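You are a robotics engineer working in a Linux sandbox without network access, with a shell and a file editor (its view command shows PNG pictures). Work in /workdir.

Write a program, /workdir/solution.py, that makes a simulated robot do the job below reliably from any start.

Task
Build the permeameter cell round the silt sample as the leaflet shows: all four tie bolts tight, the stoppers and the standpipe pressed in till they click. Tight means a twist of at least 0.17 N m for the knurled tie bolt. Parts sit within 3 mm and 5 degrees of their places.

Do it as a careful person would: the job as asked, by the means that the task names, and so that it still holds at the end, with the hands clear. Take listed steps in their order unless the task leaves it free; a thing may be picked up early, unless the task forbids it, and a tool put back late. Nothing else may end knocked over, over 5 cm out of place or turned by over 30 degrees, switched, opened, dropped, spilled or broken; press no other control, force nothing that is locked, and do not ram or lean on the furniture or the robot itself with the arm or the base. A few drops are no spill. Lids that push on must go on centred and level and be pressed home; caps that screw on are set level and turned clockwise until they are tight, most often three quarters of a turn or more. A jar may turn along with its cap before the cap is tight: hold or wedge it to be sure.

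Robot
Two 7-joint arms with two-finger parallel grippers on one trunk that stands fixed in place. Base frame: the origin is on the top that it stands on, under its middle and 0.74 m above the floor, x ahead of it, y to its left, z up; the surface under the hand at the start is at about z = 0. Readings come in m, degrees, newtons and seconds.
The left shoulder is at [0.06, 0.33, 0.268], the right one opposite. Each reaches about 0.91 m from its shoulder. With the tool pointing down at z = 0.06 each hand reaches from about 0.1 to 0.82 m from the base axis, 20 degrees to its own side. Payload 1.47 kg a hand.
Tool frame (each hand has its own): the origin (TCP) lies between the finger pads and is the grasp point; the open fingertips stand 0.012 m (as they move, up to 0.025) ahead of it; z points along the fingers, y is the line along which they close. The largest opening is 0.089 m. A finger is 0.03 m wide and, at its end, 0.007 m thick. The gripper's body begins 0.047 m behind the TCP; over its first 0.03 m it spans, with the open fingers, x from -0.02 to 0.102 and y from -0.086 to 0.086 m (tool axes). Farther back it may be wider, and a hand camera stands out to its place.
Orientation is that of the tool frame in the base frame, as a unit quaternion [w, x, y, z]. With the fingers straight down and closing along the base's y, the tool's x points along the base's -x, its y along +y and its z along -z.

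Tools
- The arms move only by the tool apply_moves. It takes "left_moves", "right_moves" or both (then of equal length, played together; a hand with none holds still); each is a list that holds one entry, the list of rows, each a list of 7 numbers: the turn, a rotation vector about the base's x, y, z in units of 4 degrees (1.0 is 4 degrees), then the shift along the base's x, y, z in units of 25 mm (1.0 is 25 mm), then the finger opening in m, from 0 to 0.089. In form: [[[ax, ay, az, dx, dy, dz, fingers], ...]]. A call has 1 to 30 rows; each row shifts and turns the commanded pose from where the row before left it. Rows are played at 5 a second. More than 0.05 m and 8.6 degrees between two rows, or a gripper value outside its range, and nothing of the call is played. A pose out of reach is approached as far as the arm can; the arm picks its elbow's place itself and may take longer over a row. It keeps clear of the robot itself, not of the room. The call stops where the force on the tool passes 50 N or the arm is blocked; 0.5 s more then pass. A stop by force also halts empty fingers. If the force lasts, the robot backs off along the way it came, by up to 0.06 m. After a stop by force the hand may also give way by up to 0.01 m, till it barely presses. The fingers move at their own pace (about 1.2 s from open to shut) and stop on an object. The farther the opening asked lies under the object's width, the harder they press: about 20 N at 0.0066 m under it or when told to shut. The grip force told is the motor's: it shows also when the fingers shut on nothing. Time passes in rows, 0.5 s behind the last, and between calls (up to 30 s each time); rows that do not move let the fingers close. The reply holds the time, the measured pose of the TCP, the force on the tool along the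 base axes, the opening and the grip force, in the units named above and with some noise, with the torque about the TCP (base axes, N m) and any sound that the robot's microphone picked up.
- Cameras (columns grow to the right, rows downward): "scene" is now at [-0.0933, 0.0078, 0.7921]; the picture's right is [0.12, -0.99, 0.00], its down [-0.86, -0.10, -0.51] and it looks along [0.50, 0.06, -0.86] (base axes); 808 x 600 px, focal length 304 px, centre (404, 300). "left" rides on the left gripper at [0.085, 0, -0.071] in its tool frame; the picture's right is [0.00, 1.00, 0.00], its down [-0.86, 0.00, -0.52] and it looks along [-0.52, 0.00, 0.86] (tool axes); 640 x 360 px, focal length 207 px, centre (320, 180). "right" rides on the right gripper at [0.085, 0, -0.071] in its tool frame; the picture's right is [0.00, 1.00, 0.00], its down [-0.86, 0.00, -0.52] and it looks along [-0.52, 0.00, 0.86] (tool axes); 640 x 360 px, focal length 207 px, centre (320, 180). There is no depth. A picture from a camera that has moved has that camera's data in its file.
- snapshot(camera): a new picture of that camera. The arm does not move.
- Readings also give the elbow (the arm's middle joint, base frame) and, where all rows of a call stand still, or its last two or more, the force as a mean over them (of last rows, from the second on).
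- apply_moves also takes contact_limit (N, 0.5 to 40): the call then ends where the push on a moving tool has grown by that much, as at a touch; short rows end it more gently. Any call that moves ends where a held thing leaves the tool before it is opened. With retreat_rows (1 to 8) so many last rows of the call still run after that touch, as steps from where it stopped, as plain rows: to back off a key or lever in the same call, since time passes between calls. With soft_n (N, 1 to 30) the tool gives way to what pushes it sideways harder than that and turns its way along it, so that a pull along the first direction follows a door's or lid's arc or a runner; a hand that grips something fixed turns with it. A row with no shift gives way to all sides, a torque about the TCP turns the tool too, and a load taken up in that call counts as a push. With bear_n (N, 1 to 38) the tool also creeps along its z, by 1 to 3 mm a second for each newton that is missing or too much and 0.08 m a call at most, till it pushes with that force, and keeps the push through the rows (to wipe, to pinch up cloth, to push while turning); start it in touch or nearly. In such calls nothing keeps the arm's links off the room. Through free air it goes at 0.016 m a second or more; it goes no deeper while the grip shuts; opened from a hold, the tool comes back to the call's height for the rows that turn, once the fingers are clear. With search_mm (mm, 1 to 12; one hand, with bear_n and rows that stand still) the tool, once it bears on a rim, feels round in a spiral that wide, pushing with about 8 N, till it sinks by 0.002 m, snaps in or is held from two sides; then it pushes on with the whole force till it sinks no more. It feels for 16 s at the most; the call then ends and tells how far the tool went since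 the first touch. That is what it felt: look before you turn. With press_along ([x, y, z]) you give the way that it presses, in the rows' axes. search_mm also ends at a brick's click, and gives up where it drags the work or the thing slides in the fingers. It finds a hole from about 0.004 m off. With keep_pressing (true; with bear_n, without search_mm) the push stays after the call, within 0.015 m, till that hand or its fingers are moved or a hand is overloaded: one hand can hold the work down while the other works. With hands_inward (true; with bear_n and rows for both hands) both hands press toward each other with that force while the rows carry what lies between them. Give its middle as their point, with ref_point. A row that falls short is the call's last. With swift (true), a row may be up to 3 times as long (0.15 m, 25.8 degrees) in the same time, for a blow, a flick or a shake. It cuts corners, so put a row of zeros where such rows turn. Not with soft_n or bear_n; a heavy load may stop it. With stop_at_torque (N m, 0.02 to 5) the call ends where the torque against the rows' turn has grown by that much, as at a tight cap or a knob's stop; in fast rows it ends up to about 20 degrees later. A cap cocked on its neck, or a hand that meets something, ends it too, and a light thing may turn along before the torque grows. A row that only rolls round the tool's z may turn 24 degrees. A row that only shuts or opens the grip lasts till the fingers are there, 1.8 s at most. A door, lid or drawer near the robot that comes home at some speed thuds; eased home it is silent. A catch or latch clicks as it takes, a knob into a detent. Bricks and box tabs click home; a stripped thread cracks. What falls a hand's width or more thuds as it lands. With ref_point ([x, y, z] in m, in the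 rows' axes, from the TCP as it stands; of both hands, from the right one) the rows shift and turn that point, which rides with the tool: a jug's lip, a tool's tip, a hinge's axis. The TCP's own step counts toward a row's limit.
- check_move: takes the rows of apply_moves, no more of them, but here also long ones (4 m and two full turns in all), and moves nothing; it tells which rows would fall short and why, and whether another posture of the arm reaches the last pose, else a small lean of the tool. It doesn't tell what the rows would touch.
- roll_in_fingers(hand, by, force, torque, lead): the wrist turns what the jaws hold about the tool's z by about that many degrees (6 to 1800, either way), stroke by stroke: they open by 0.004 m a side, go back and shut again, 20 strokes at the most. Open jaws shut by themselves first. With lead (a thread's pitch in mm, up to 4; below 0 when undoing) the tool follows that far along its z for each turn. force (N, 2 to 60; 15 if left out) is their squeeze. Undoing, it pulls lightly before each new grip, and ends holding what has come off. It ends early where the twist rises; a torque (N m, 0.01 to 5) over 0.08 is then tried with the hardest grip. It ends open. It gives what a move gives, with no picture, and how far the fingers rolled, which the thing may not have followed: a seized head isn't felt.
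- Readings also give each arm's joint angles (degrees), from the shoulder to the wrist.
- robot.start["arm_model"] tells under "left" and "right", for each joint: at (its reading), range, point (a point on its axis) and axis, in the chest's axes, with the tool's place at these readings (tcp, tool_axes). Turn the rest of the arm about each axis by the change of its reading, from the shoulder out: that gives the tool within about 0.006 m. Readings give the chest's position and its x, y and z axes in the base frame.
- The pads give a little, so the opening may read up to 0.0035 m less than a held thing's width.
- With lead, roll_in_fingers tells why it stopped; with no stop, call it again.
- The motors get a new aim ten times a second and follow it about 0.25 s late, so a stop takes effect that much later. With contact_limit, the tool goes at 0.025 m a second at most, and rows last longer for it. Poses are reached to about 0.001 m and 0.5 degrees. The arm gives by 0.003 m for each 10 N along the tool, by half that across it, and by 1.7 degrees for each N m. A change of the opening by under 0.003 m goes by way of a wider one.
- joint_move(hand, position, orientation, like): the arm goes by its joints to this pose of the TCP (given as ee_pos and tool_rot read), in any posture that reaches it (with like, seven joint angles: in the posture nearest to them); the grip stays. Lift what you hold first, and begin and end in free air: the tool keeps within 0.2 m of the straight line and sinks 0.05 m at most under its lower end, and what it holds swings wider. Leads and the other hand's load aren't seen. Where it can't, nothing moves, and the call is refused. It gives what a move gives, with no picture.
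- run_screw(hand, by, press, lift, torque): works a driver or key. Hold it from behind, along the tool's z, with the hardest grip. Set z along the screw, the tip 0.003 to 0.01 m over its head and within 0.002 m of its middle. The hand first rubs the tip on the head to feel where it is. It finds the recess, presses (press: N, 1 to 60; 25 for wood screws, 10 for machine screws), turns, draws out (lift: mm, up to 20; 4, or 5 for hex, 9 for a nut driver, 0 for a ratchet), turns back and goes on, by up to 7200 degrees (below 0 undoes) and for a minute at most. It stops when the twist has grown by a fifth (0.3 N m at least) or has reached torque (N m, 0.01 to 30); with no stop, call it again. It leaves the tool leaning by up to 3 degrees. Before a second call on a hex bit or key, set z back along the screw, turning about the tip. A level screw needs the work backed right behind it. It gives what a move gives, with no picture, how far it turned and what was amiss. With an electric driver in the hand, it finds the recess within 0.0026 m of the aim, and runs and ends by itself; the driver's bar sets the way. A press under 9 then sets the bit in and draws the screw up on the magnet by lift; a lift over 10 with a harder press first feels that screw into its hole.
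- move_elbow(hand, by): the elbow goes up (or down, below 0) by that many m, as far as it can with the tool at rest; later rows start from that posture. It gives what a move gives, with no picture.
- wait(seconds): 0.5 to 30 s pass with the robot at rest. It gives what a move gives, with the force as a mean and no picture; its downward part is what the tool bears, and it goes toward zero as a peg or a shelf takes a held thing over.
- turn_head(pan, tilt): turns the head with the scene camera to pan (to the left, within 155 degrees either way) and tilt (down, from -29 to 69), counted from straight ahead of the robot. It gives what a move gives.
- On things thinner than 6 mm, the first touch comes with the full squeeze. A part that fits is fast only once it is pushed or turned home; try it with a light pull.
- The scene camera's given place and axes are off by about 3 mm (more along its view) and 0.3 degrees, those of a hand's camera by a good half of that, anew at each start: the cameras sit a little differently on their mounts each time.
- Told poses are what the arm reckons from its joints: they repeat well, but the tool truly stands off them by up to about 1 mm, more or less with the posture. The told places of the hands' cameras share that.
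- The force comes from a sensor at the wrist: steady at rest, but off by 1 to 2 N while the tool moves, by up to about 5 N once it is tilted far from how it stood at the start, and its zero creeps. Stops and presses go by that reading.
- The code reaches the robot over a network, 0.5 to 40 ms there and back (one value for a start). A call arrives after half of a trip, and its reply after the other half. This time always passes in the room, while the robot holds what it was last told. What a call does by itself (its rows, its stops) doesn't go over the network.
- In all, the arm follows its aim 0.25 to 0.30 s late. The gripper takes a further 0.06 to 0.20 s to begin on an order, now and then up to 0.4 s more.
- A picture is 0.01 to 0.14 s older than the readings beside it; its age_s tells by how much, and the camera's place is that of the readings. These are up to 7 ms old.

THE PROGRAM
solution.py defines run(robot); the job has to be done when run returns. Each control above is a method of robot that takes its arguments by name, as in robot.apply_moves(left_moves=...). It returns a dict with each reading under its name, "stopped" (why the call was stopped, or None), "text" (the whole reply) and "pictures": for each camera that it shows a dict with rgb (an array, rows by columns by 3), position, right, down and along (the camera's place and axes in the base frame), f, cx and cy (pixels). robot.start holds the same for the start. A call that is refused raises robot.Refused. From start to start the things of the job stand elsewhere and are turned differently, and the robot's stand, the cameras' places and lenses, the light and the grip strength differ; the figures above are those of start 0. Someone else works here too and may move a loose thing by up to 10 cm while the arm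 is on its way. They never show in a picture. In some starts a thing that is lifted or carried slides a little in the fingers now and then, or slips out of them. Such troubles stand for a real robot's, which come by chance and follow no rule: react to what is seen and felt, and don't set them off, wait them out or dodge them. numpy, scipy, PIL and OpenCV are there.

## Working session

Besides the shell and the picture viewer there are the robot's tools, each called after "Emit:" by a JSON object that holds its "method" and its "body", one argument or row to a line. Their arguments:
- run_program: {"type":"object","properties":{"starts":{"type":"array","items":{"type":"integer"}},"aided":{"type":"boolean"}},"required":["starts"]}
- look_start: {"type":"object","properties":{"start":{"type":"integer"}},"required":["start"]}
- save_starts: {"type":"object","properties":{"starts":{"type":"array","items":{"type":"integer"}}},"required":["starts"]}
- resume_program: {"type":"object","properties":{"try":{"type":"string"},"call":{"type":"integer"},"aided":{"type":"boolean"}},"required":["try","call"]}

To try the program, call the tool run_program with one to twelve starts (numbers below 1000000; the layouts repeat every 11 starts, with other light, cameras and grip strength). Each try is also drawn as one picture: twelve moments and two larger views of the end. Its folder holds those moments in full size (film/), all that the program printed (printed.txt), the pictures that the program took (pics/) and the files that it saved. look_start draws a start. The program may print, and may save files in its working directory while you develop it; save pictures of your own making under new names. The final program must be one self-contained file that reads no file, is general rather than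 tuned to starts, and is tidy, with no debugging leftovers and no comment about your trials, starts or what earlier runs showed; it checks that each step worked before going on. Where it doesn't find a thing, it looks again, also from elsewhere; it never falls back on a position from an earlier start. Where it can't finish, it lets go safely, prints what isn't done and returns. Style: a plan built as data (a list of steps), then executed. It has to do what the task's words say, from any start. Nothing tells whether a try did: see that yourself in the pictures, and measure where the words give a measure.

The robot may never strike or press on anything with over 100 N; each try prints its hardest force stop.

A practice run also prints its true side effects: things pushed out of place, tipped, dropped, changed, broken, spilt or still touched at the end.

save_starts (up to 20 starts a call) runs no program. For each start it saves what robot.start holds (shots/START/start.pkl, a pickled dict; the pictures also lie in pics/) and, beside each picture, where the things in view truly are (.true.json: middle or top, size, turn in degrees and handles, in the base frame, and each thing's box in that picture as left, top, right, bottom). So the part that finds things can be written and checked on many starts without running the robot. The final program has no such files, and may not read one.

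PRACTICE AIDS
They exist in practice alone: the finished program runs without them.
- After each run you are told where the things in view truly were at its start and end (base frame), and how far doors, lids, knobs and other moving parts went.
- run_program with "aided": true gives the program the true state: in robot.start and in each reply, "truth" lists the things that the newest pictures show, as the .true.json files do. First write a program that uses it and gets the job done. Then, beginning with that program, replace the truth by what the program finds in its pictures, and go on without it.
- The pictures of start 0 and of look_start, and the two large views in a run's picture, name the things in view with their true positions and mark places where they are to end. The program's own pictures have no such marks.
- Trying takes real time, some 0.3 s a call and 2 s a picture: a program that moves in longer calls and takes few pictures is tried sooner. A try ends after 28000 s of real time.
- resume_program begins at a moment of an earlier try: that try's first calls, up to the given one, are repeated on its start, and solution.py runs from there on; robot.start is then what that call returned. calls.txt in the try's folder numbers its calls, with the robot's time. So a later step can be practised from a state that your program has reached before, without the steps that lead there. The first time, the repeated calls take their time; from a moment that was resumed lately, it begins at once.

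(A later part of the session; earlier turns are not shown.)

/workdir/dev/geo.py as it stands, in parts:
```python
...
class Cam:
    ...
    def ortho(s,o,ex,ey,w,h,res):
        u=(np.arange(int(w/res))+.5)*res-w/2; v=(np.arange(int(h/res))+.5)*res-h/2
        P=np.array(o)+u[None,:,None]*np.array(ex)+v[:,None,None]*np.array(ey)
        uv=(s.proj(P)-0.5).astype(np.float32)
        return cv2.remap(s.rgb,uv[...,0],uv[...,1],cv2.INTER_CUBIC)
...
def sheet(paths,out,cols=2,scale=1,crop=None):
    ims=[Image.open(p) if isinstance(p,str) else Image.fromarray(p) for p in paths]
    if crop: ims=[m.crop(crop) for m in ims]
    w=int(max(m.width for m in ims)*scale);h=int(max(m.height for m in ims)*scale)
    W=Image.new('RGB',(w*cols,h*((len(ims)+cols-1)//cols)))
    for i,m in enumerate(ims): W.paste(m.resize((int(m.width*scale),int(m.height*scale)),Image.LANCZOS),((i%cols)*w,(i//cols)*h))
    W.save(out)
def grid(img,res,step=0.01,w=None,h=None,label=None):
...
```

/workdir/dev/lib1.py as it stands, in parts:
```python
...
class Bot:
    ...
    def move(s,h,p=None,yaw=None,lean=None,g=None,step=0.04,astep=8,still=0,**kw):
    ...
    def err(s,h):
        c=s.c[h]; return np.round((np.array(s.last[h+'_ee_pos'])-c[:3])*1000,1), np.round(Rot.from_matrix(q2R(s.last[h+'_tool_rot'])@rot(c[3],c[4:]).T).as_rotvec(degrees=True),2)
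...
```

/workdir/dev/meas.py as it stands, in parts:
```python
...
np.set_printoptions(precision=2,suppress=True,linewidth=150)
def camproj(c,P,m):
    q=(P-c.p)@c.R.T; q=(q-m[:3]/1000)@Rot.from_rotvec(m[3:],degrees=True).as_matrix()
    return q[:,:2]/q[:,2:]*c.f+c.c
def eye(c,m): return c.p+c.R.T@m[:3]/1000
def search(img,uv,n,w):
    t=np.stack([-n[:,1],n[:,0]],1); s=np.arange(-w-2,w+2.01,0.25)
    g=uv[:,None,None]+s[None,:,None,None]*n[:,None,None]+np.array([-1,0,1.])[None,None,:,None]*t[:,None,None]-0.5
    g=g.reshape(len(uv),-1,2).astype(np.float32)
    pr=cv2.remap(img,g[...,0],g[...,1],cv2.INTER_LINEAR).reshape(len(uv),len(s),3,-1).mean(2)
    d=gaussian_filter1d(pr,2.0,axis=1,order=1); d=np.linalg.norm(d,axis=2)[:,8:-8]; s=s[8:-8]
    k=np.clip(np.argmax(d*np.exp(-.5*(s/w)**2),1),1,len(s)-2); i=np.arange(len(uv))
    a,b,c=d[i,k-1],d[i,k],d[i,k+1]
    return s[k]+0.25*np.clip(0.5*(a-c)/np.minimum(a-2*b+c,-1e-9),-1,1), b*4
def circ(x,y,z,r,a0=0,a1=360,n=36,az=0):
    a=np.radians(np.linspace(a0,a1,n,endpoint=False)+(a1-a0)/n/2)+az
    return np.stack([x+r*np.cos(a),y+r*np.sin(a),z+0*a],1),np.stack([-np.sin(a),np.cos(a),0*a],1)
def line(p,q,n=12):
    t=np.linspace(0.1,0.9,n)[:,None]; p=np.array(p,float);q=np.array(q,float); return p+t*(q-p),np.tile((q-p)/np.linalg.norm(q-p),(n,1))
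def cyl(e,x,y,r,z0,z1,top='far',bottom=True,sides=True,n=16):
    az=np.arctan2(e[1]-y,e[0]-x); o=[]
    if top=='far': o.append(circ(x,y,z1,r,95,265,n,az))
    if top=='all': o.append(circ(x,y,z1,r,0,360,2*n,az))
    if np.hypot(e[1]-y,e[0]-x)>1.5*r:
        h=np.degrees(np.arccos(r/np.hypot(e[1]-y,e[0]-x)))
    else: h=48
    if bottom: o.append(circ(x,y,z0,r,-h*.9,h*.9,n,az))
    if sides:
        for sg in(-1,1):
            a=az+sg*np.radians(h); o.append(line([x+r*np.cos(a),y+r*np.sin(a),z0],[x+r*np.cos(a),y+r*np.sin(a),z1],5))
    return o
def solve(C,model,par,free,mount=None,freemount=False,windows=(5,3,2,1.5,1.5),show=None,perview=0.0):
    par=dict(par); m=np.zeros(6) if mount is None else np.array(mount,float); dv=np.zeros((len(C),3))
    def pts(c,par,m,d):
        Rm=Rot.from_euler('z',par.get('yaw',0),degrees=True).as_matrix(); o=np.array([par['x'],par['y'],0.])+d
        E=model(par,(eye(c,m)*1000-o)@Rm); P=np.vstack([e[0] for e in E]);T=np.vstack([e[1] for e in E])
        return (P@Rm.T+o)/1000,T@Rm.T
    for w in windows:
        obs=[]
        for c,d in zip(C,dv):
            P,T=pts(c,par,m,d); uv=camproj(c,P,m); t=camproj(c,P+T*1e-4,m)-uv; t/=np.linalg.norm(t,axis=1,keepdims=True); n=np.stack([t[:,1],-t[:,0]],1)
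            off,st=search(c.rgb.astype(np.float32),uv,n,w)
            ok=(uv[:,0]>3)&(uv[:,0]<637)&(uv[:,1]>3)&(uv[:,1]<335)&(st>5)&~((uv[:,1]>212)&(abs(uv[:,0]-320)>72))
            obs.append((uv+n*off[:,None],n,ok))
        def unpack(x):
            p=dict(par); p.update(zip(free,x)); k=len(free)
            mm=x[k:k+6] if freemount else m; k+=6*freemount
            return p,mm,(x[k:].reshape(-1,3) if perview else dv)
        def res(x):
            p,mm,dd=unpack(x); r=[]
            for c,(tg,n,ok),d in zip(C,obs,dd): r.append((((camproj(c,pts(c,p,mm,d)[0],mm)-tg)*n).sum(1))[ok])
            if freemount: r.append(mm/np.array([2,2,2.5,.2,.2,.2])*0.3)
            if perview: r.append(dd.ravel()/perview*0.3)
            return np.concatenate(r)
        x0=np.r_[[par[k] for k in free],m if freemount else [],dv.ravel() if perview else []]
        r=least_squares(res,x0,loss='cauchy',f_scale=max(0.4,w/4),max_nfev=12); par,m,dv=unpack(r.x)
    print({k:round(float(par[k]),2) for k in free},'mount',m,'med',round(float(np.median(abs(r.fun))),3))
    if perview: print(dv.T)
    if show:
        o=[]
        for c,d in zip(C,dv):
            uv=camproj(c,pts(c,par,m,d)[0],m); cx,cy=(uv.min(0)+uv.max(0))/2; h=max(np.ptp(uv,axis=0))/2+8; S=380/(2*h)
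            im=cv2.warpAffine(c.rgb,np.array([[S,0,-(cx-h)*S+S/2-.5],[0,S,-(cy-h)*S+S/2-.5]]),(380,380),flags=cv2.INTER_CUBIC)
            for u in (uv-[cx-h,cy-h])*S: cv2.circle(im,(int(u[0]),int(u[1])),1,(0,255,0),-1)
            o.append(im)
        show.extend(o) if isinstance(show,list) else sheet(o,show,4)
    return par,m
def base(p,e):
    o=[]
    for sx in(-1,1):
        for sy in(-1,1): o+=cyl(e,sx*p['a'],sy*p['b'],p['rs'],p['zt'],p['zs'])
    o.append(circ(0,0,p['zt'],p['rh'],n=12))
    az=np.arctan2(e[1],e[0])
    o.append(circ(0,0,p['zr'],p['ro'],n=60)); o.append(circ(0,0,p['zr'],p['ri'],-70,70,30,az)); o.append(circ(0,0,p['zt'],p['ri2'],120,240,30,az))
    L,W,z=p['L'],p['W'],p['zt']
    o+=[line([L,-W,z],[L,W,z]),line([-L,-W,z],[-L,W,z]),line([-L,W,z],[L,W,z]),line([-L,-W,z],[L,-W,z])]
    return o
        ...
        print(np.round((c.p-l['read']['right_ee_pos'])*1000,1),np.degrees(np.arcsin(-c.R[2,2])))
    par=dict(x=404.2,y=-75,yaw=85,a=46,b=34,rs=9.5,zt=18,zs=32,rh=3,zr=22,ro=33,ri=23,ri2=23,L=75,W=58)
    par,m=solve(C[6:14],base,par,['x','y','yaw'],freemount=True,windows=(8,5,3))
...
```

View /tmp/a.png

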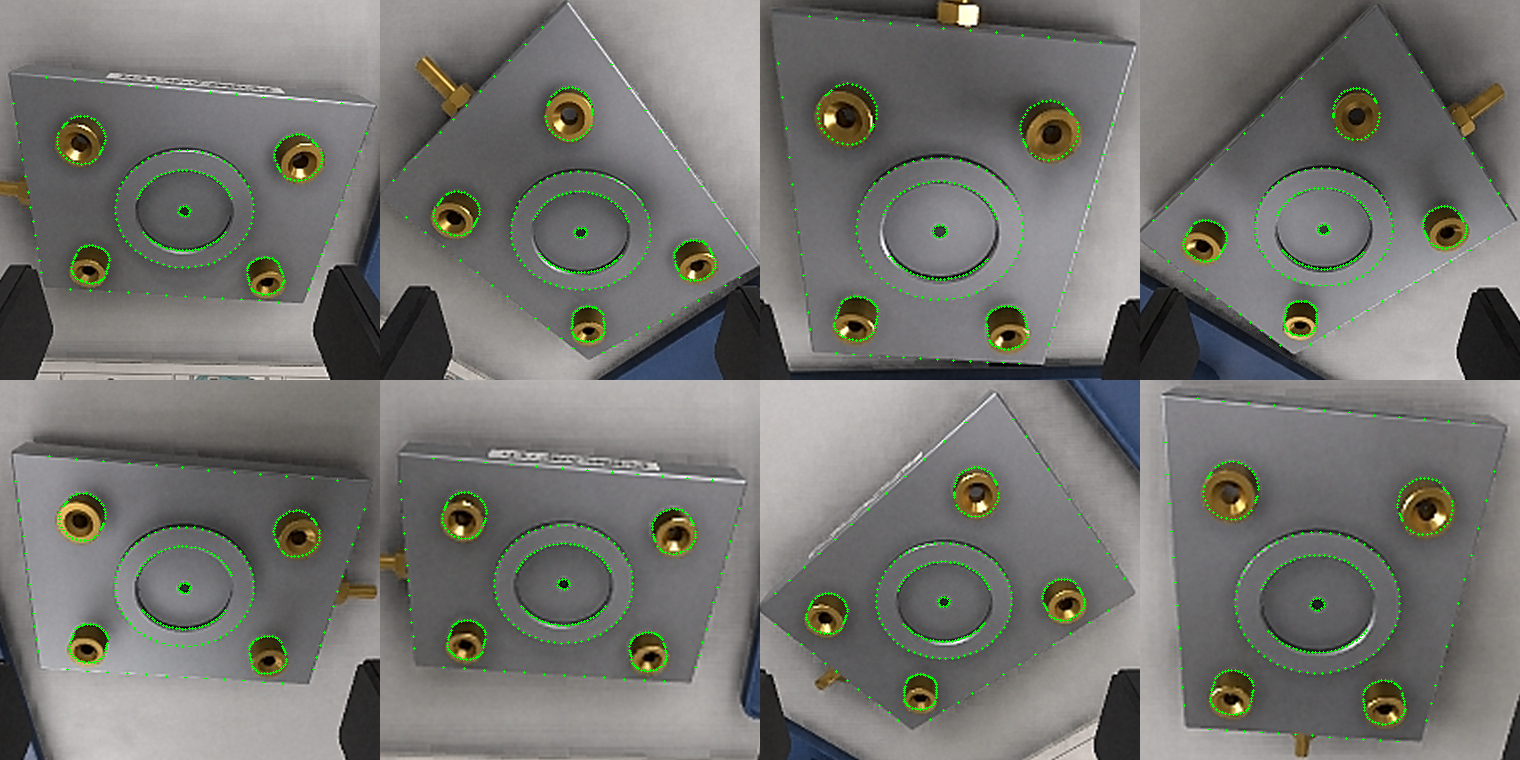

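```bash
cd /workdir/dev; python3 - <<'EOF'
s=open('meas.py').read()
s=s.replace("def search(img,uv,n,w):","FE={'warm':(1,0,-1),'dark':(-.6,-.6,-.6),'light':(.6,.6,.6),'teal':(-1,1,0),'red':(1,-1,0),'any':(0,0,0),'cool':(-1,0,1),'green':(0,1,-1)}\ndef F(name,es,flip=False): return [(e[0],-e[1] if flip else e[1],name) for e in es]\ndef search(img,uv,n,w,fe):")
s=s.replace("d=np.linalg.norm(d,axis=2)[:,8:-8]","d=np.where(fe.any(1)[:,None],-(d*fe[:,None]).sum(2),np.linalg.norm(d,axis=2))[:,8:-8]")
s=s.replace("return (P@Rm.T+o)/1000,T@Rm.T","return (P@Rm.T+o)/1000,T@Rm.T,np.vstack([np.tile(FE[e[2] if len(e)>2 else 'any'],(len(e[0]),1)) for e in E])")
s=s.replace("P,T=pts(c,par,m,d)","P,T,fe=pts(c,par,m,d)").replace("n=np.stack([t[:,1],-t[:,0]],1)","n=np.stack([-t[:,1],t[:,0]],1)").replace("uv,n,w)\n            ok","uv,n,w,fe)\n            ok")
s=s.replace("o.append(line([x+r*np.cos(a),y+r*np.sin(a),z0],[x+r*np.cos(a),y+r*np.sin(a),z1],5))","o.append(line(*[[x+r*np.cos(a),y+r*np.sin(a),z] for z in (z0,z1)[::sg]],5))")
s=s.replace("o+=cyl(e,sx*p['a'],sy*p['b'],p['rs'],p['zt'],p['zs'])","o+=F('warm',cyl(e,sx*p['a'],sy*p['b'],p['rs'],p['z0'],p['zs']))")
s=s.replace("zt=18,zs=32,rh=3,zr=22","zt=20,z0=20,zs=33,rh=3,zr=24").replace("rs=9.5","rs=9")
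s=s.replace("o.append(circ(0,0,p['zt'],p['rh'],n=12))","o+=F('dark',[circ(0,0,p['zt'],p['rh'],n=12)])")
open('meas.py','w').write(s)
EOF
python3 meas.py; cat > m2.py <<'EOF'
from meas import *
L=pickle.load(open('../runs/004_start4/log.pkl','rb')); C=[Cam(l['pic']) for l in L]
mR=[0.4,1.0,0.7,0.1,0,0]
par=dict(x=404.2,y=-75,yaw=85,a=46,b=34,rs=9,zt=20,z0=20,zs=33,rh=3,zr=24,ro=33,ri=23,ri2=23,L=75,W=58)
par,mR=solve(C[6:14],base,par,['x','y','yaw'],mR,freemount=True,windows=(4,2,1.5))
S=[]
az=lambda e:np.arctan2(e[1],e[0])
def stone(p,e): return F('warm',cyl(e,0,0,p['r'],p['z0'],p['z1'],n=24,sides=False))
solve([C[i] for i in(14,15,20,21)],stone,dict(x=591,y=-348,r=22,z0=4,z1=17),['x','y','r','z0','z1'],mR,show=S)
def gask(p,e): return F('dark',cyl(e,0,0,p['r'],p['z0'],p['z1'],n=24,sides=False))+F('dark',[circ(0,0,p['z1'],p['ri'],-80,80,24,az(e)),circ(0,0,p['z0'],p['ri'],110,250,24,az(e))],True)
solve([C[i] for i in(15,16,19,20)],gask,dict(x=513,y=-350,r=29,ri=23,z0=12,z1=17),['x','y','r','ri','z0','z1'],mR,show=S)
def ring(p,e): return F('light',[circ(0,0,p['z1'],p['r'])])+F('warm',[circ(0,0,p['z1'],p['ri'],-80,80,24,az(e)),circ(0,0,p['zs'],p['ri'],110,250,24,az(e))])
solve([C[i] for i in(16,17,18,19)],ring,dict(x=428,y=-248,r=27,ri=23,zs=56,z1=60),['x','y','r','ri','zs','z1'],mR,show=S)
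def collar(p,e): return F('light',cyl(e,0,0,p['r'],p['z0'],p['z1'],n=24))+F('light',[circ(0,0,p['z1'],p['ri'],-60,60,24,az(e)),circ(0,0,p['z0'],p['ri'],120,240,24,az(e))],True)
solve([C[i] for i in(17,18,19,22)],collar,dict(x=352,y=-302,r=29,ri=23,z0=4,z1=48),['x','y','r','ri','z0','z1'],mR,show=S,windows=(3,2,1.5))
def spring(p,e): return F('light',cyl(e,0,0,p['r'],p['z0'],p['z1'],n=24,sides=False))
solve([C[i] for i in(16,17,19,22)],spring,dict(x=431,y=-352,r=17,z0=4,z1=38),['x','y','r','z0','z1'],mR,show=S,windows=(3,2,1.5))
sheet(S,'/tmp/b.png',4,0.9)
EOF
python3 m2.py
```

```text
[85.9 -0.1 69.9] 58.605411275351535
[-59.9  60.4  69.7] 58.79289330684035
[ 60.5 -59.7  69.9] 58.80395318888861
{'x': 403.63, 'y': -74.62, 'yaw': 85.19} mount [ 0.24  1.94  0.28  0.5   0.11 -0.13] med 0.485
{'x': 403.62, 'y': -74.61, 'yaw': 85.2, 'a': 45.89, 'b': 33.91, 'rs': 8.64, 'zt': 17.77, 'z0': 18.5, 'zs': 30.18, 'rh': 2.77, 'zr': 21.83, 'ro': 32.73, 'ri': 23.45, 'ri2': 24.67, 'L': 74.38, 'W': 57.65} mount [ 0.18 -0.02  3.53  0.28  0.13 -0.14] med 0.208
{'x': 403.68, 'y': -74.55, 'yaw': 85.01, 'a': 46.12, 'b': 34.09, 'rs': 8.69, 'zt': 20.4, 'z0': 20.99, 'zs': 32.69, 'rh': 2.8, 'zr': 24.29, 'ro': 32.9, 'ri': 23.6, 'ri2': 24.68, 'L': 74.55, 'W': 57.85} mount [0.45 0.63 0.6  0.1  0.04 0.01] med 0.161
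[[ 0.48  0.07 -0.19  0.11  0.03 -0.2  -0.01 -0.16]
 [-0.1  -0.12  0.29 -0.26  0.04  0.1   0.12 -0.06]
 [ 0.39  0.16  0.04 -0.33 -0.39  0.3  -0.16 -0.02]]
{'x': 403.65, 'y': -74.61, 'yaw': 85.22} mount [ 0.23  1.69  0.23  0.41  0.12 -0.13] med 0.454
{'x': 590.95, 'y': -348.05, 'r': 22.0, 'z0': 4.4, 'z1': 16.23} mount [ 0.23  1.69  0.23  0.41  0.12 -0.13] med 0.204
{'x': 512.86, 'y': -349.77, 'r': 29.17, 'ri': 22.8, 'z0': 12.61, 'z1': 16.39} mount [ 0.23  1.69  0.23  0.41  0.12 -0.13] med 0.288
{'x': 428.3, 'y': -247.58, 'r': 27.12, 'ri': 22.83, 'zs': 56.45, 'z1': 59.75} mount [ 0.23  1.69  0.23  0.41  0.12 -0.13] med 0.277
{'x': 351.25, 'y': -301.83, 'r': 29.27, 'ri': 22.97, 'z0': 3.23, 'z1': 47.02} mount [ 0.23  1.69  0.23  0.41  0.12 -0.13] med 0.192
{'x': 431.19, 'y': -352.43, 'r': 16.44, 'z0': 4.65, 'z1': 37.29} mount [ 0.23  1.69  0.23  0.41  0.12 -0.13] med 0.277Traceback (most recent call last):
  File "/workdir/dev/m2.py", line 18, in <module>
    sheet(S,'/tmp/b.png',4,0.9)
    ~~~~~^^^^^^^^^^^^^^^^^^^^^^
  File "/workdir/dev/geo.py", line 29, in sheet
    w=int(max(m.width for m in ims)*scale);h=int(max(m.height for m in ims)*scale)
          ~~~^^^^^^^^^^^^^^^^^^^^^^
ValueError: max() iterable argument is empty
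```

View /tmp/b.png

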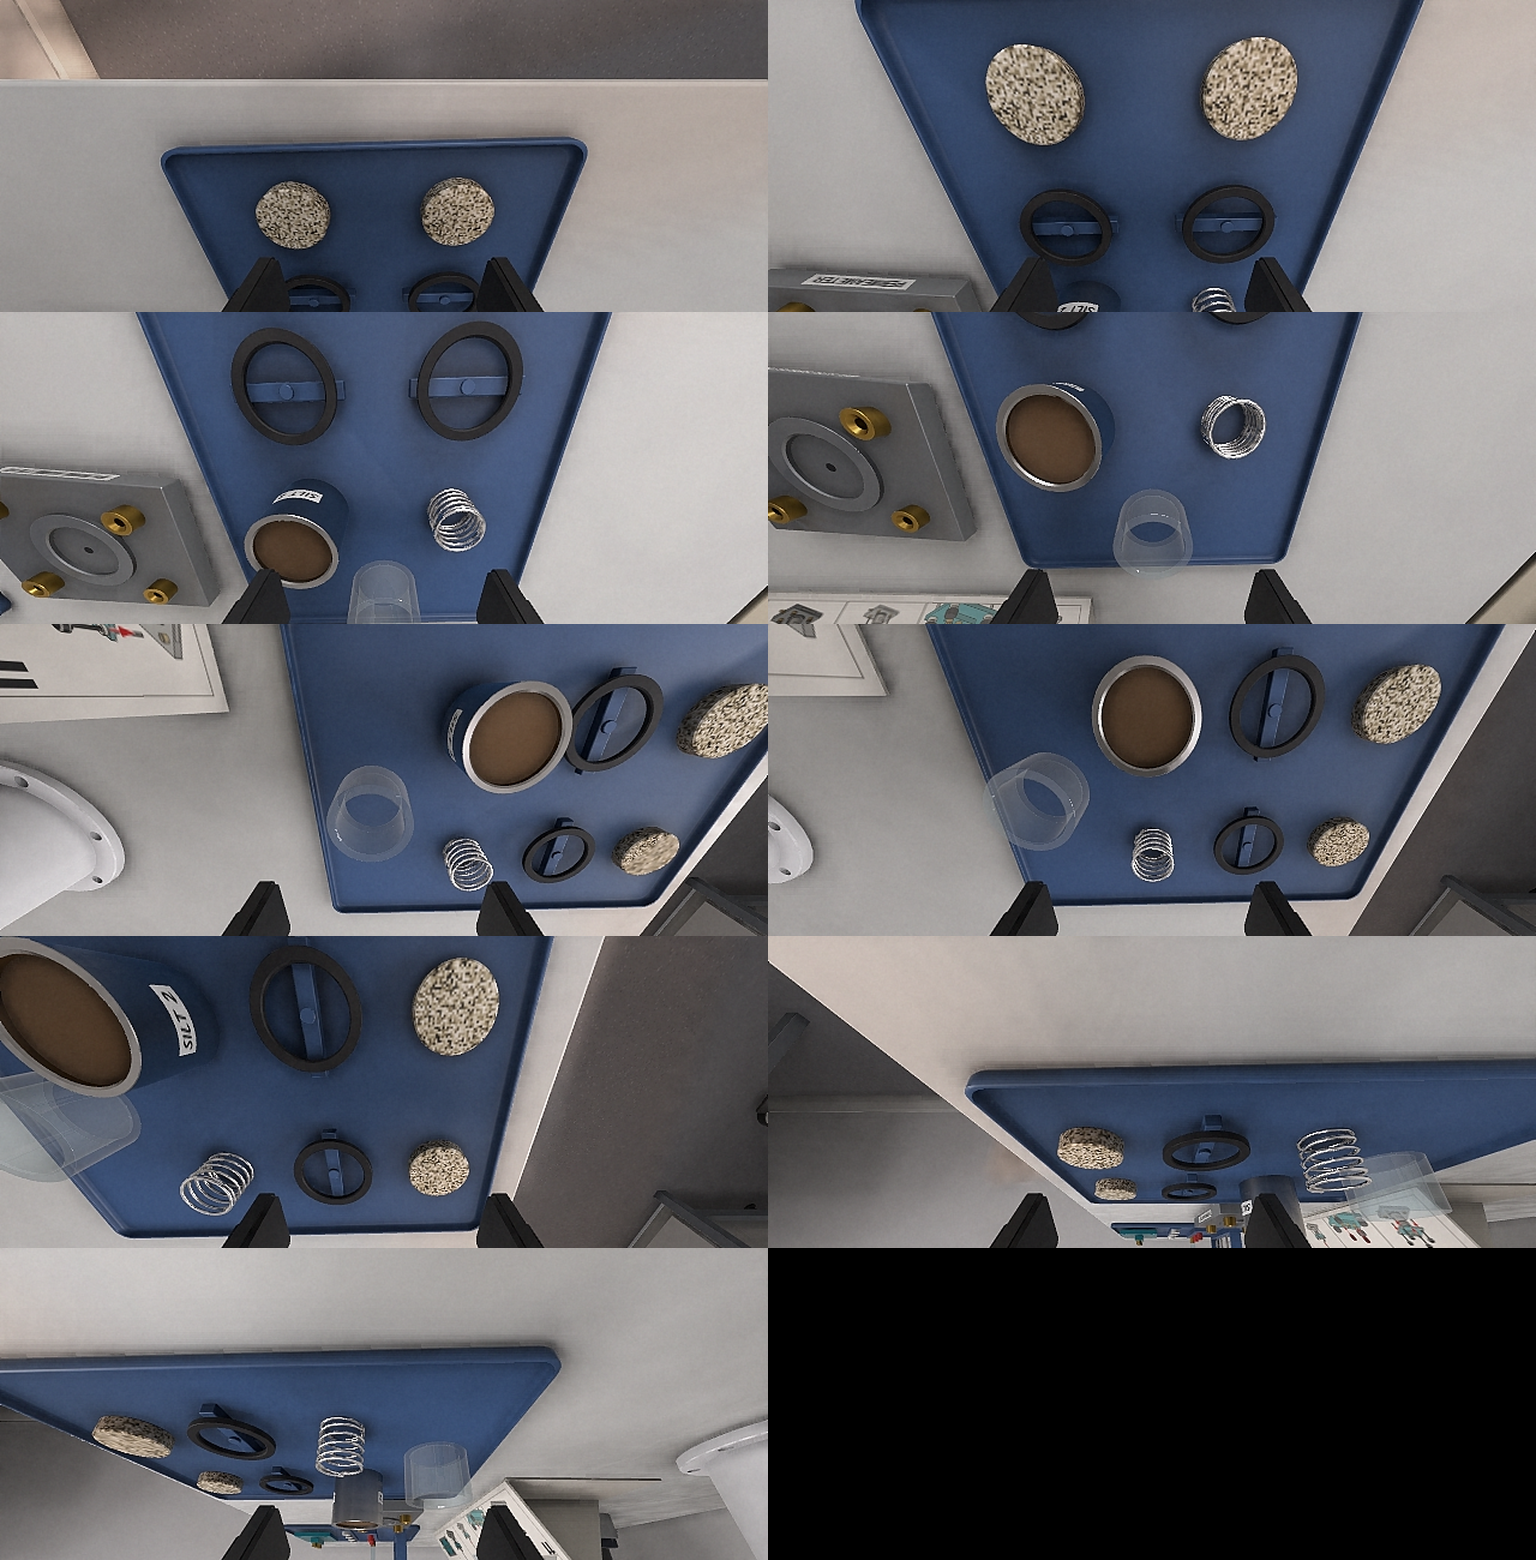

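```bash
cd /workdir/dev; python3 - <<'EOF'
s=open('meas.py').read()
s=s.replace("    if show:\n","    if show is not None:\n")
s=s.replace("""    q=(P-c.p)@c.R.T; q=(q-m[:3]/1000)@Rot.from_rotvec(m[3:],degrees=True).as_matrix()
    return q[:,:2]/q[:,2:]*c.f+c.c""","""    t=c.p+0.105*c.R[2]+0.036*c.R[1]
    P=(P-t)@Rot.from_rotvec(m[6:9],degrees=True).as_matrix()+t
    q=(P-c.p)@c.R.T; q=(q-m[:3]/1000)@Rot.from_rotvec(m[3:6],degrees=True).as_matrix()
    x=q[:,:2]/q[:,2:]
    return x*(1+m[9]/100+m[10]/100*(x**2).sum(1,keepdims=True))*c.f+c.c""")
s=s.replace("m=np.zeros(6) if mount is None else np.array(mount,float)","m=np.zeros(11) if mount is None else np.r_[mount,np.zeros(11-len(mount))]")
s=s.replace("mm=x[k:k+6] if freemount else m; k+=6*freemount","mm=x[k:k+11] if freemount else m; k+=11*freemount")
s=s.replace("mm/np.array([2,2,2.5,.2,.2,.2])*0.3","mm/SIG*0.3").replace("def camproj","SIG=np.array([2,2,2.5,.2,.2,.2,.2,.2,1e-3,1e-3,1e-3])\ndef camproj")
open('meas.py','w').write(s)
EOF
cat > m3.py <<'EOF'
import meas
from meas import *
L=pickle.load(open('../runs/004_start4/log.pkl','rb')); C=[Cam(l['pic']) for l in L]
par=dict(x=403.6,y=-74.6,yaw=85.1,a=46,b=34,rs=8.7,zt=20,z0=20.5,zs=32.5,rh=2.8,zr=24,ro=32.8,ri=23.6,ri2=24.6,L=74.5,W=57.7)
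fr=[k for k in par if k not in('a','b')]
p,m=solve(C[6:14],base,par,fr,freemount=True,windows=(3,2,1.5))
solve(C[6:14],base,p,fr,m,freemount=True,windows=(1.5,),perview=0.3)
meas.SIG[9:]=1
p,m=solve(C[6:14],base,par,fr,freemount=True,windows=(3,2,1.5))
solve(C[6:14],base,p,fr,m,freemount=True,windows=(1.5,),perview=0.3)
EOF
python3 m3.py
```

```text
{'x': 404.02, 'y': -74.71, 'yaw': 85.12, 'rs': 8.65, 'zt': 17.61, 'z0': 18.11, 'zs': 29.82, 'rh': 2.79, 'zr': 21.41, 'ro': 32.81, 'ri': 23.49, 'ri2': 24.54, 'L': 74.42, 'W': 57.41} mount [ 0.39 -0.68  3.49  0.13  0.07 -0.1  -0.07 -0.24  0.   -0.    0.  ] med 0.195
{'x': 403.85, 'y': -74.55, 'yaw': 85.02, 'rs': 8.66, 'zt': 21.16, 'z0': 21.48, 'zs': 33.15, 'rh': 2.79, 'zr': 24.76, 'ro': 32.82, 'ri': 23.52, 'ri2': 24.44, 'L': 74.25, 'W': 57.21} mount [ 0.44  0.74  0.7   0.05  0.05  0.    0.01 -0.12  0.   -0.    0.  ] med 0.159
[[ 0.36  0.05 -0.17  0.12  0.02 -0.12 -0.01 -0.12]
 [-0.08 -0.13  0.26 -0.23  0.07  0.12  0.14 -0.14]
 [ 0.22  0.08 -0.01 -0.38 -0.27  0.26 -0.2   0.14]]
{'x': 404.0, 'y': -74.75, 'yaw': 85.12, 'rs': 8.64, 'zt': 16.46, 'z0': 17.05, 'zs': 28.76, 'rh': 2.79, 'zr': 20.35, 'ro': 32.85, 'ri': 23.53, 'ri2': 24.62, 'L': 74.47, 'W': 57.62} mount [ 0.48 -1.12  5.28  0.17  0.04 -0.1  -0.09 -0.23  0.   -0.65  1.18] med 0.196
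{'x': 403.87, 'y': -74.56, 'yaw': 85.02, 'rs': 8.66, 'zt': 21.91, 'z0': 22.47, 'zs': 34.16, 'rh': 2.79, 'zr': 25.75, 'ro': 32.83, 'ri': 23.54, 'ri2': 24.6, 'L': 74.45, 'W': 57.68} mount [ 0.49  1.52  1.28  0.13  0.04  0.    0.02 -0.1   0.   -0.88  0.17] med 0.157
[[ 0.25 -0.05 -0.2   0.12 -0.05  0.12  0.01 -0.18]
 [-0.09 -0.2   0.12 -0.26  0.09  0.13  0.11  0.  ]
 [ 0.2   0.05 -0.1  -0.36 -0.17  0.68 -0.02  0.07]]
```

```bash
cd /workdir/dev; cat > m4.py <<'EOF'
from meas import *
import meas
L=pickle.load(open('../runs/004_start4/log.pkl','rb')); C=[Cam(l['pic']) for l in L]
S=[]
az=lambda e,x=0,y=0:np.arctan2(e[1]-y,e[0]-x)
def plate(p,e):
    o=[];L,W,z=p['L'],p['W'],p['zt']
    for sx in(-1,1):
        for sy in(-1,1): o+=F('teal',[circ(sx*46,sy*34,z,p['rh'],n=20)],True)
    for a,b in(((L,-W),(L,W)),((L,W),(-L,W)),((-L,W),(-L,-W)),((-L,-W),(L,-W))): o+=F('green',[line([*a,z],[*b,z])])
    for k in(-1,0,1): o+=F('warm',[circ(k*p['pp'],0,p['zp'],p['rp'],n=24)])
    return o
par=dict(x=585,y=193,yaw=90,L=58,W=46,zt=16,rh=6,pp=24,zp=41,rp=7)
V=[C[i] for i in(23,24,25,26,29,30)]
p,m=solve(V,plate,par,['x','y','yaw','L','W','zt','rh','pp','rp'],freemount=True,show=S)
def bush(p,e): return F('light',cyl(e,0,0,p['r'],p['z0'],p['z1']))+F('dark',[circ(0,0,p['z1']-0.5,p['ri'],n=12)])
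solve([C[i] for i in(24,25,27,28,30,31)],bush,dict(x=494.5,y=220,r=9.5,z0=12,z1=19,ri=4),['x','y','r','z0','z1','ri'],m,show=S,windows=(3,2,1.5))
def stop(p,e): return F('red',cyl(e,0,0,p['r'],p['z0'],p['z1']))
solve([C[i] for i in(24,25,27,28,29,30)],stop,dict(x=434,y=134,r=6,z0=16,z1=32),['x','y','r','z0','z1'],m,show=S,windows=(3,2,1.5))
def pipe(p,e): return F('warm',cyl(e,0,0,p['r'],p['z0'],p['z1']))
solve([C[i] for i in(24,26,27,28,29,31)],pipe,dict(x=434,y=250,r=7,z0=16,z1=30),['x','y','r','z0','z1'],m,show=S,windows=(3,2,1.5))
def knob(p,e): return F('dark',cyl(e,0,0,p['r'],p['z0'],p['z1']))
solve([C[i] for i in(23,27,28,29,30)],knob,dict(x=360.5,y=219,r=12.5,z0=140,z1=152),['x','y','r','z0','z1'],m,show=S,windows=(3,2,1.5))
sheet(S,'/tmp/b.png',6,0.62)
o=[grid(C[31].ortho([0.4345,0.25,0.03],[1,0,0],[0,0,-1],0.06,0.06,0.00015),0.00015,0.005),grid(C[31].ortho([0.4345,0.25,0.14],[1,0,0],[0,0,-1],0.06,0.06,0.00015),0.00015,0.005),grid(C[27].ortho([0.361,0.165,0.14],[0,1,0],[0,0,-1],0.06,0.06,0.00015),0.00015,0.005),grid(C[26].ortho([0.361,0.165,0.02],[0,1,0],[0,0,-1],0.06,0.06,0.00015),0.00015,0.005),
grid(C[24].ortho([0.585,0.193,0.028],[0,1,0],[1,0,0],0.1,0.1,0.00025),0.00025,0.005),grid(C[25].ortho([0.585,0.193,0.028],[0,1,0],[1,0,0],0.1,0.1,0.00025),0.00025,0.005),grid(C[26].ortho([0.597,0.193,0.028],[0,1,0],[0,0,-1],0.1,0.1,0.00025),0.00025,0.005),grid(C[26].ortho([0.631,0.193,0.028],[0,1,0],[0,0,-1],0.1,0.1,0.00025),0.00025,0.005)]
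sheet(o,'/tmp/a.png',4,0.95)
EOF
python3 m4.py
```

```text
{'x': 584.08, 'y': 193.21, 'yaw': 90.17, 'L': 58.13, 'W': 46.36, 'zt': 19.23, 'rh': 5.61, 'pp': 24.04, 'rp': 7.16} mount [-0.22  0.01 -5.24  0.25  0.08 -0.14 -0.02  0.04  0.   -0.   -0.  ] med 0.175
{'x': 494.0, 'y': 219.97, 'r': 9.52, 'z0': 11.77, 'z1': 19.08, 'ri': 3.24} mount [-0.22  0.01 -5.24  0.25  0.08 -0.14 -0.02  0.04  0.   -0.   -0.  ] med 0.208
{'x': 434.69, 'y': 132.73, 'r': 6.67, 'z0': 17.35, 'z1': 33.16} mount [-0.22  0.01 -5.24  0.25  0.08 -0.14 -0.02  0.04  0.   -0.   -0.  ] med 0.178
{'x': 433.92, 'y': 253.15, 'r': 7.1, 'z0': 17.18, 'z1': 31.8} mount [-0.22  0.01 -5.24  0.25  0.08 -0.14 -0.02  0.04  0.   -0.   -0.  ] med 0.209
{'x': 360.29, 'y': 219.61, 'r': 12.24, 'z0': 139.48, 'z1': 151.81} mount [-0.22  0.01 -5.24  0.25  0.08 -0.14 -0.02  0.04  0.   -0.   -0.  ] med 0.184
```

View /tmp/b.png

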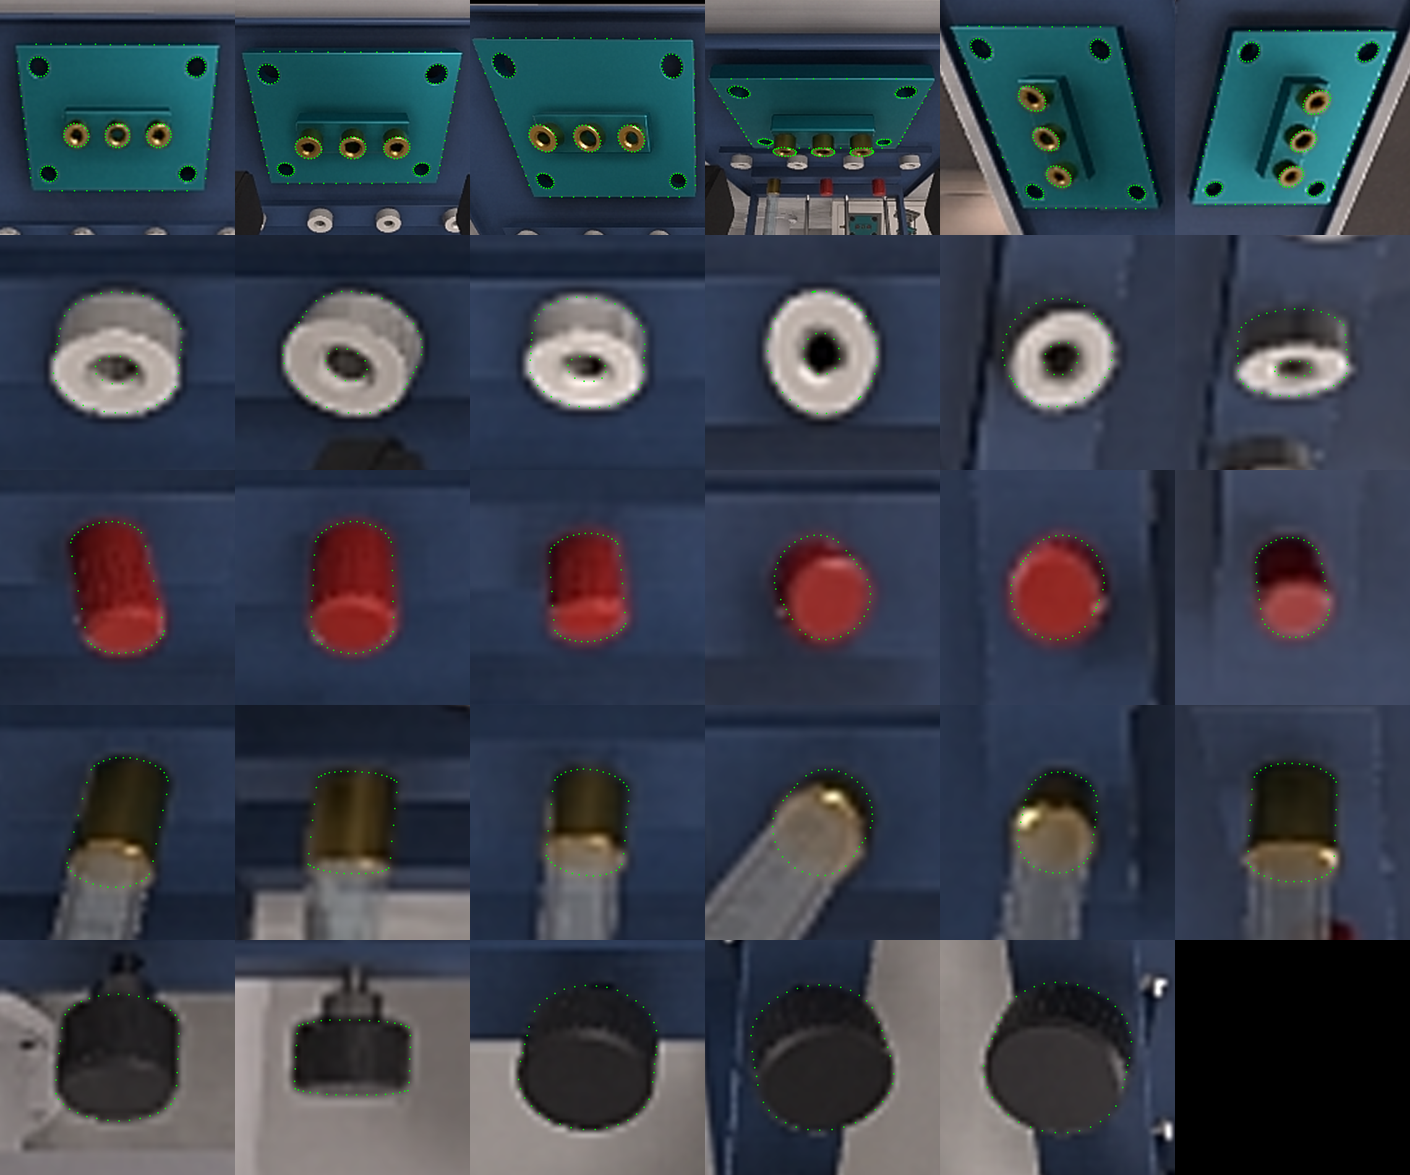

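View /tmp/a.png

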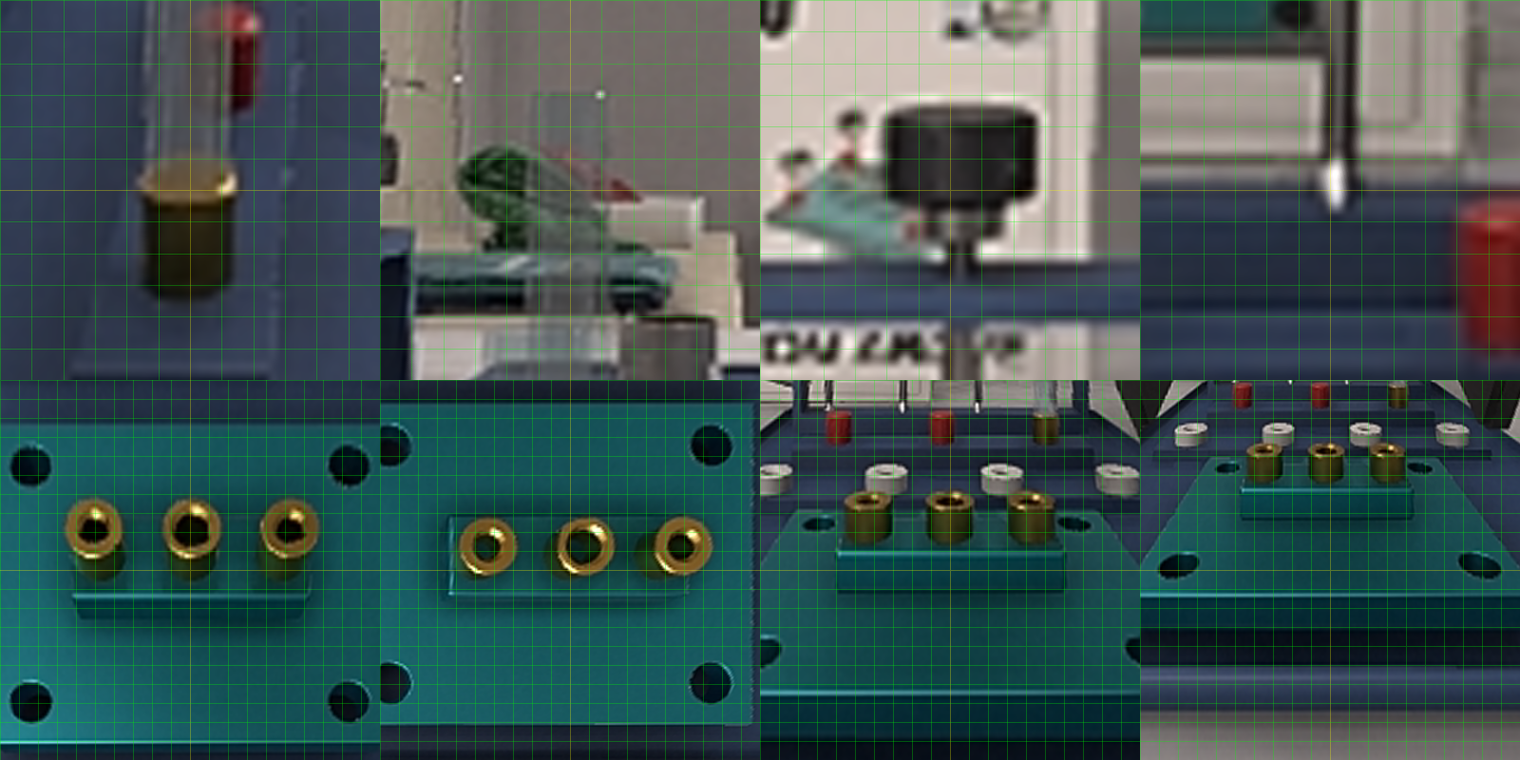

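```bash
cd /workdir; cat dev/lib1.py > solution.py; cat >> solution.py <<'EOF'
def run(robot):
    b=Bot(robot); h='right'
    def sync():
        b.c[h][:3]=b.last[h+'_ee_pos']
    def go(p,still=0,**kw):
        sync(); t=time.time(); t0=b.last['time_s']; r=b.move(h,p,still=still,**kw); print(np.round(p,4),'still',still,kw,*b.err(h),r[h+'_force'],round(r['time_s']-t0,1),round(time.time()-t,2)); return r
    def wait():
        b.last=robot.wait(seconds=0.5); print('   wait',*b.err(h),b.last[h+'_force'])
    b.move(h,[0.45,-0.2,0.3],-90)
    P=np.array([0.56,-0.06,0.1])
    go(P); wait(); wait(); go(P); wait(); go(P); wait()
    for d in ([0.0003,0,0],[0,0.0003,0],[0.001,0,0],[0,-0.001,0],[0,0,-0.03]):
        P=P+d; go(P); wait()
    P=P+[0,0,0.03]; go(P,3); 
    P=P+[0,0,-0.03]; go(P,step=0.004); wait()
    P=P+[0,0,0.03]; go(P,3); 
    P=P+[0,0,-0.03]; go(P,contact_limit=3); wait()
    P=P+[0,0,0.03]; go(P,3,g=0.0); go(P,3)
    P[2]=0.035; go(P,2)
    P[2]=0.015; r=go(P,contact_limit=3,step=0.001); print(r['text'][:300]); wait(); wait()
    sync(); r=b.move(h,still=2); print(r[h+'_ee_pos'],r[h+'_force'])
    P[2]=0.035; go(P,2)
    P[2]=0.015; r=go(P,contact_limit=3,step=0.005); wait()
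    P[2]=0.028; go(P,2)
    sync(); r=b.move(h,still=9,bear_n=4); print(r['text'][:200],r[h+'_ee_pos'],r[h+'_force'],r['time_s']); wait()
    sync(); r=b.move(h,still=9,bear_n=10); print(r['text'][:200],r[h+'_ee_pos'],r[h+'_force'],r['time_s']); wait()
    P[2]=0.1; go(P,2)
EOF
```

```text
(no output)
```

Emit:
{"method": "run_program", "body": {
  "starts": [4]
}}

```text
start 4: the program ran to its end; ended at 51 s after 40 calls; force stops 0; side effects: none; picture: runs/005_start4/film.png
truly, at the start (base frame, m): permeameter base middle [0.405, -0.064, 0.017], turned 85.0 degrees; porous stone middle [0.588, -0.244, 0.011], turned 91.0 degrees; rubber gasket middle [0.51, -0.246, 0.015], turned 91.0 degrees; sample ring middle [0.428, -0.248, 0.032], turned 91.0 degrees; porous stone middle [0.591, -0.348, 0.011], turned 91.0 degrees; rubber gasket middle [0.513, -0.35, 0.015], turned 91.0 degrees; cell spring middle [0.431, -0.352, 0.021], turned 91.0 degrees; cell collar middle [0.352, -0.302, 0.026], turned 91.0 degrees; cell head plate middle [0.585, 0.193, 0.023], turned 90.0 degrees; bolt bush middle [0.495, 0.112, 0.013], turned 90.0 degrees; bolt bush middle [0.495, 0.166, 0.013], turned 90.0 degrees; bolt bush middle [0.494, 0.22, 0.013], turned 90.0 degrees; bolt bush middle [0.494, 0.274, 0.013], turned 90.0 degrees; knurled tie bolt middle [0.361, 0.111, 0.078], turned 90.0 degrees; knurled tie bolt middle [0.361, 0.165, 0.078], turned 90.0 degrees; knurled tie bolt middle [0.36, 0.219, 0.078], turned 90.0 degrees
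truly, at the end (base frame, m): permeameter base middle [0.405, -0.064, 0.017], turned 85.0 degrees; porous stone middle [0.588, -0.244, 0.011], turned 91.0 degrees; rubber gasket middle [0.51, -0.246, 0.015], turned 91.0 degrees; sample ring middle [0.428, -0.248, 0.032], turned 91.0 degrees; porous stone middle [0.591, -0.348, 0.011], turned 91.0 degrees; rubber gasket middle [0.513, -0.35, 0.015], turned 91.0 degrees; cell spring middle [0.431, -0.352, 0.021], turned 91.0 degrees; cell collar middle [0.352, -0.302, 0.026], turned 91.0 degrees; cell head plate middle [0.585, 0.193, 0.023], turned 90.0 degrees; bolt bush middle [0.495, 0.112, 0.013], turned 90.0 degrees; bolt bush middle [0.495, 0.166, 0.013], turned 90.0 degrees; bolt bush middle [0.494, 0.22, 0.013], turned 90.0 degrees; bolt bush middle [0.494, 0.274, 0.013], turned 90.0 degrees; knurled tie bolt middle [0.361, 0.111, 0.078], turned 90.0 degrees; knurled tie bolt middle [0.361, 0.165, 0.078], turned 90.0 degrees; knurled tie bolt middle [0.36, 0.219, 0.078], turned 90.0 degrees
  ] still 0 {'contact_limit': 3} [ 0.4 -0.2 -0.5] [ 0.16  0.   -0.  ] [0.0, 0.1, 0.0] 1.8 1.49
   wait [ 0.5 -0.1  0. ] [ 0.16  0.   -0.  ] [0.0, 0.0, 0.1]
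[ 0.5613 -0.0607  0.1   ] still 3 {'g': 0.0} [-0.2  0.3  0.1] [-0.    0.16  0.16] [-0.1, 0.3, 0.0] 1.4 1.64
[ 0.5613 -0.0607  0.1   ] still 3 {} [-0.1  0.2  0. ] [-0.    0.16  0.16] [0.1, 0.2, 0.0] 1.3 1.19
[ 0.5613 -0.0607  0.035 ] still 2 {} [ 0.1  0.  -0.4] [-0.    0.16  0.16] [0.1, 0.0, 0.0] 1.4 1.06
STOP stopped in row 12 (right hand): the force on the tool changed by as much as was asked; the commanded pose now lies on the row's line, as far along as the tool got
[ 0.5613 -0.0607  0.015 ] still 0 {'contact_limit': 3, 'step': 0.001} [0. 0. 0.] [-0.    0.16  0.16] [0.2, 0.4, 0.5] 3.0 2.07
time_s: 35.1
left_ee_pos: [0.3494, 0.1771, 0.3734]
left_tool_rot: [0.0, 0.0, 1.0, 0.0]
left_force: [-0.2, -0.1, 0.2]
left_wrist_torque: [0.01, -0.04, 0.0]
left_gripper_width: 0.0889
left_gripper_force: 0.1
left_joint angles: [51.2, -30.0, -16.5, 119.6, -8.2, 89.4, -143.2]
left_elbow: [0.007, 0.42, 0
   wait [-0.1  0.   0. ] [-0.    0.16  0.16] [-0.2, -0.2, 0.5]
   wait [-0.1  0.   0. ] [-0.    0.16  0.16] [-0.1, -0.1, 0.0]
[0.5614, -0.061, 0.0243] [0.0, 0.0, 0.2]
[ 0.5613 -0.0607  0.035 ] still 2 {} [ 0.7 -0.4 -0.1] [-0.    0.16  0.16] [-0.1, 0.3, 0.2] 1.2 0.89
STOP stopped in row 4 (right hand): the force on the tool changed by as much as was asked; the commanded pose now lies on the row's line, as far along as the tool got
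[ 0.5613 -0.0607  0.015 ] still 0 {'contact_limit': 3, 'step': 0.005} [0. 0. 0.] [-0.    0.16  0.16] [-0.4, -0.3, 0.7] 1.4 1.55
   wait [0. 0. 0.] [-0.    0.16  0.16] [-0.5, -0.3, 0.1]
[ 0.5613 -0.0607  0.028 ] still 2 {} [-0.1  0.6 -0.7] [-0.    0.16  0.16] [-0.3, 0.0, -0.1] 1.1 0.91
time_s: 45.5
left_ee_pos: [0.3494, 0.1771, 0.3734]
left_tool_rot: [0.0, 0.0, 1.0, 0.0]
left_force: [-0.3, 0.2, 0.1]
left_mean force: [-0.29, 0.06, 0.12]
left_wrist_torque: [-0.03, -0.04, 0.0]
left_gri [0.5613, -0.0601, 0.0244] [-2.0, -1.0, 4.3] 45.5
   wait [ 0.2  0.  -2.9] [-0.    0.16  0.16] [-2.0, -0.9, 4.4]
time_s: 49.1
left_ee_pos: [0.3494, 0.1771, 0.3735]
left_tool_rot: [0.0, 0.0, 1.0, 0.0]
left_force: [-0.3, 0.1, 0.0]
left_mean force: [-0.31, 0.16, 0.02]
left_wrist_torque: [-0.03, -0.05, 0.0]
left_gri [0.5614, -0.06, 0.0244] [-5.4, -2.6, 10.1] 49.1
   wait [0.  0.1 0. ] [-0.    0.16  0.16] [-5.4, -2.8, 10.1]
[ 0.5613 -0.0607  0.1   ] still 2 {} [-0.1 -0.3 -5.2] [-0.    0.16  0.16] [-0.2, 0.2, 0.3] 1.3 1.16
```

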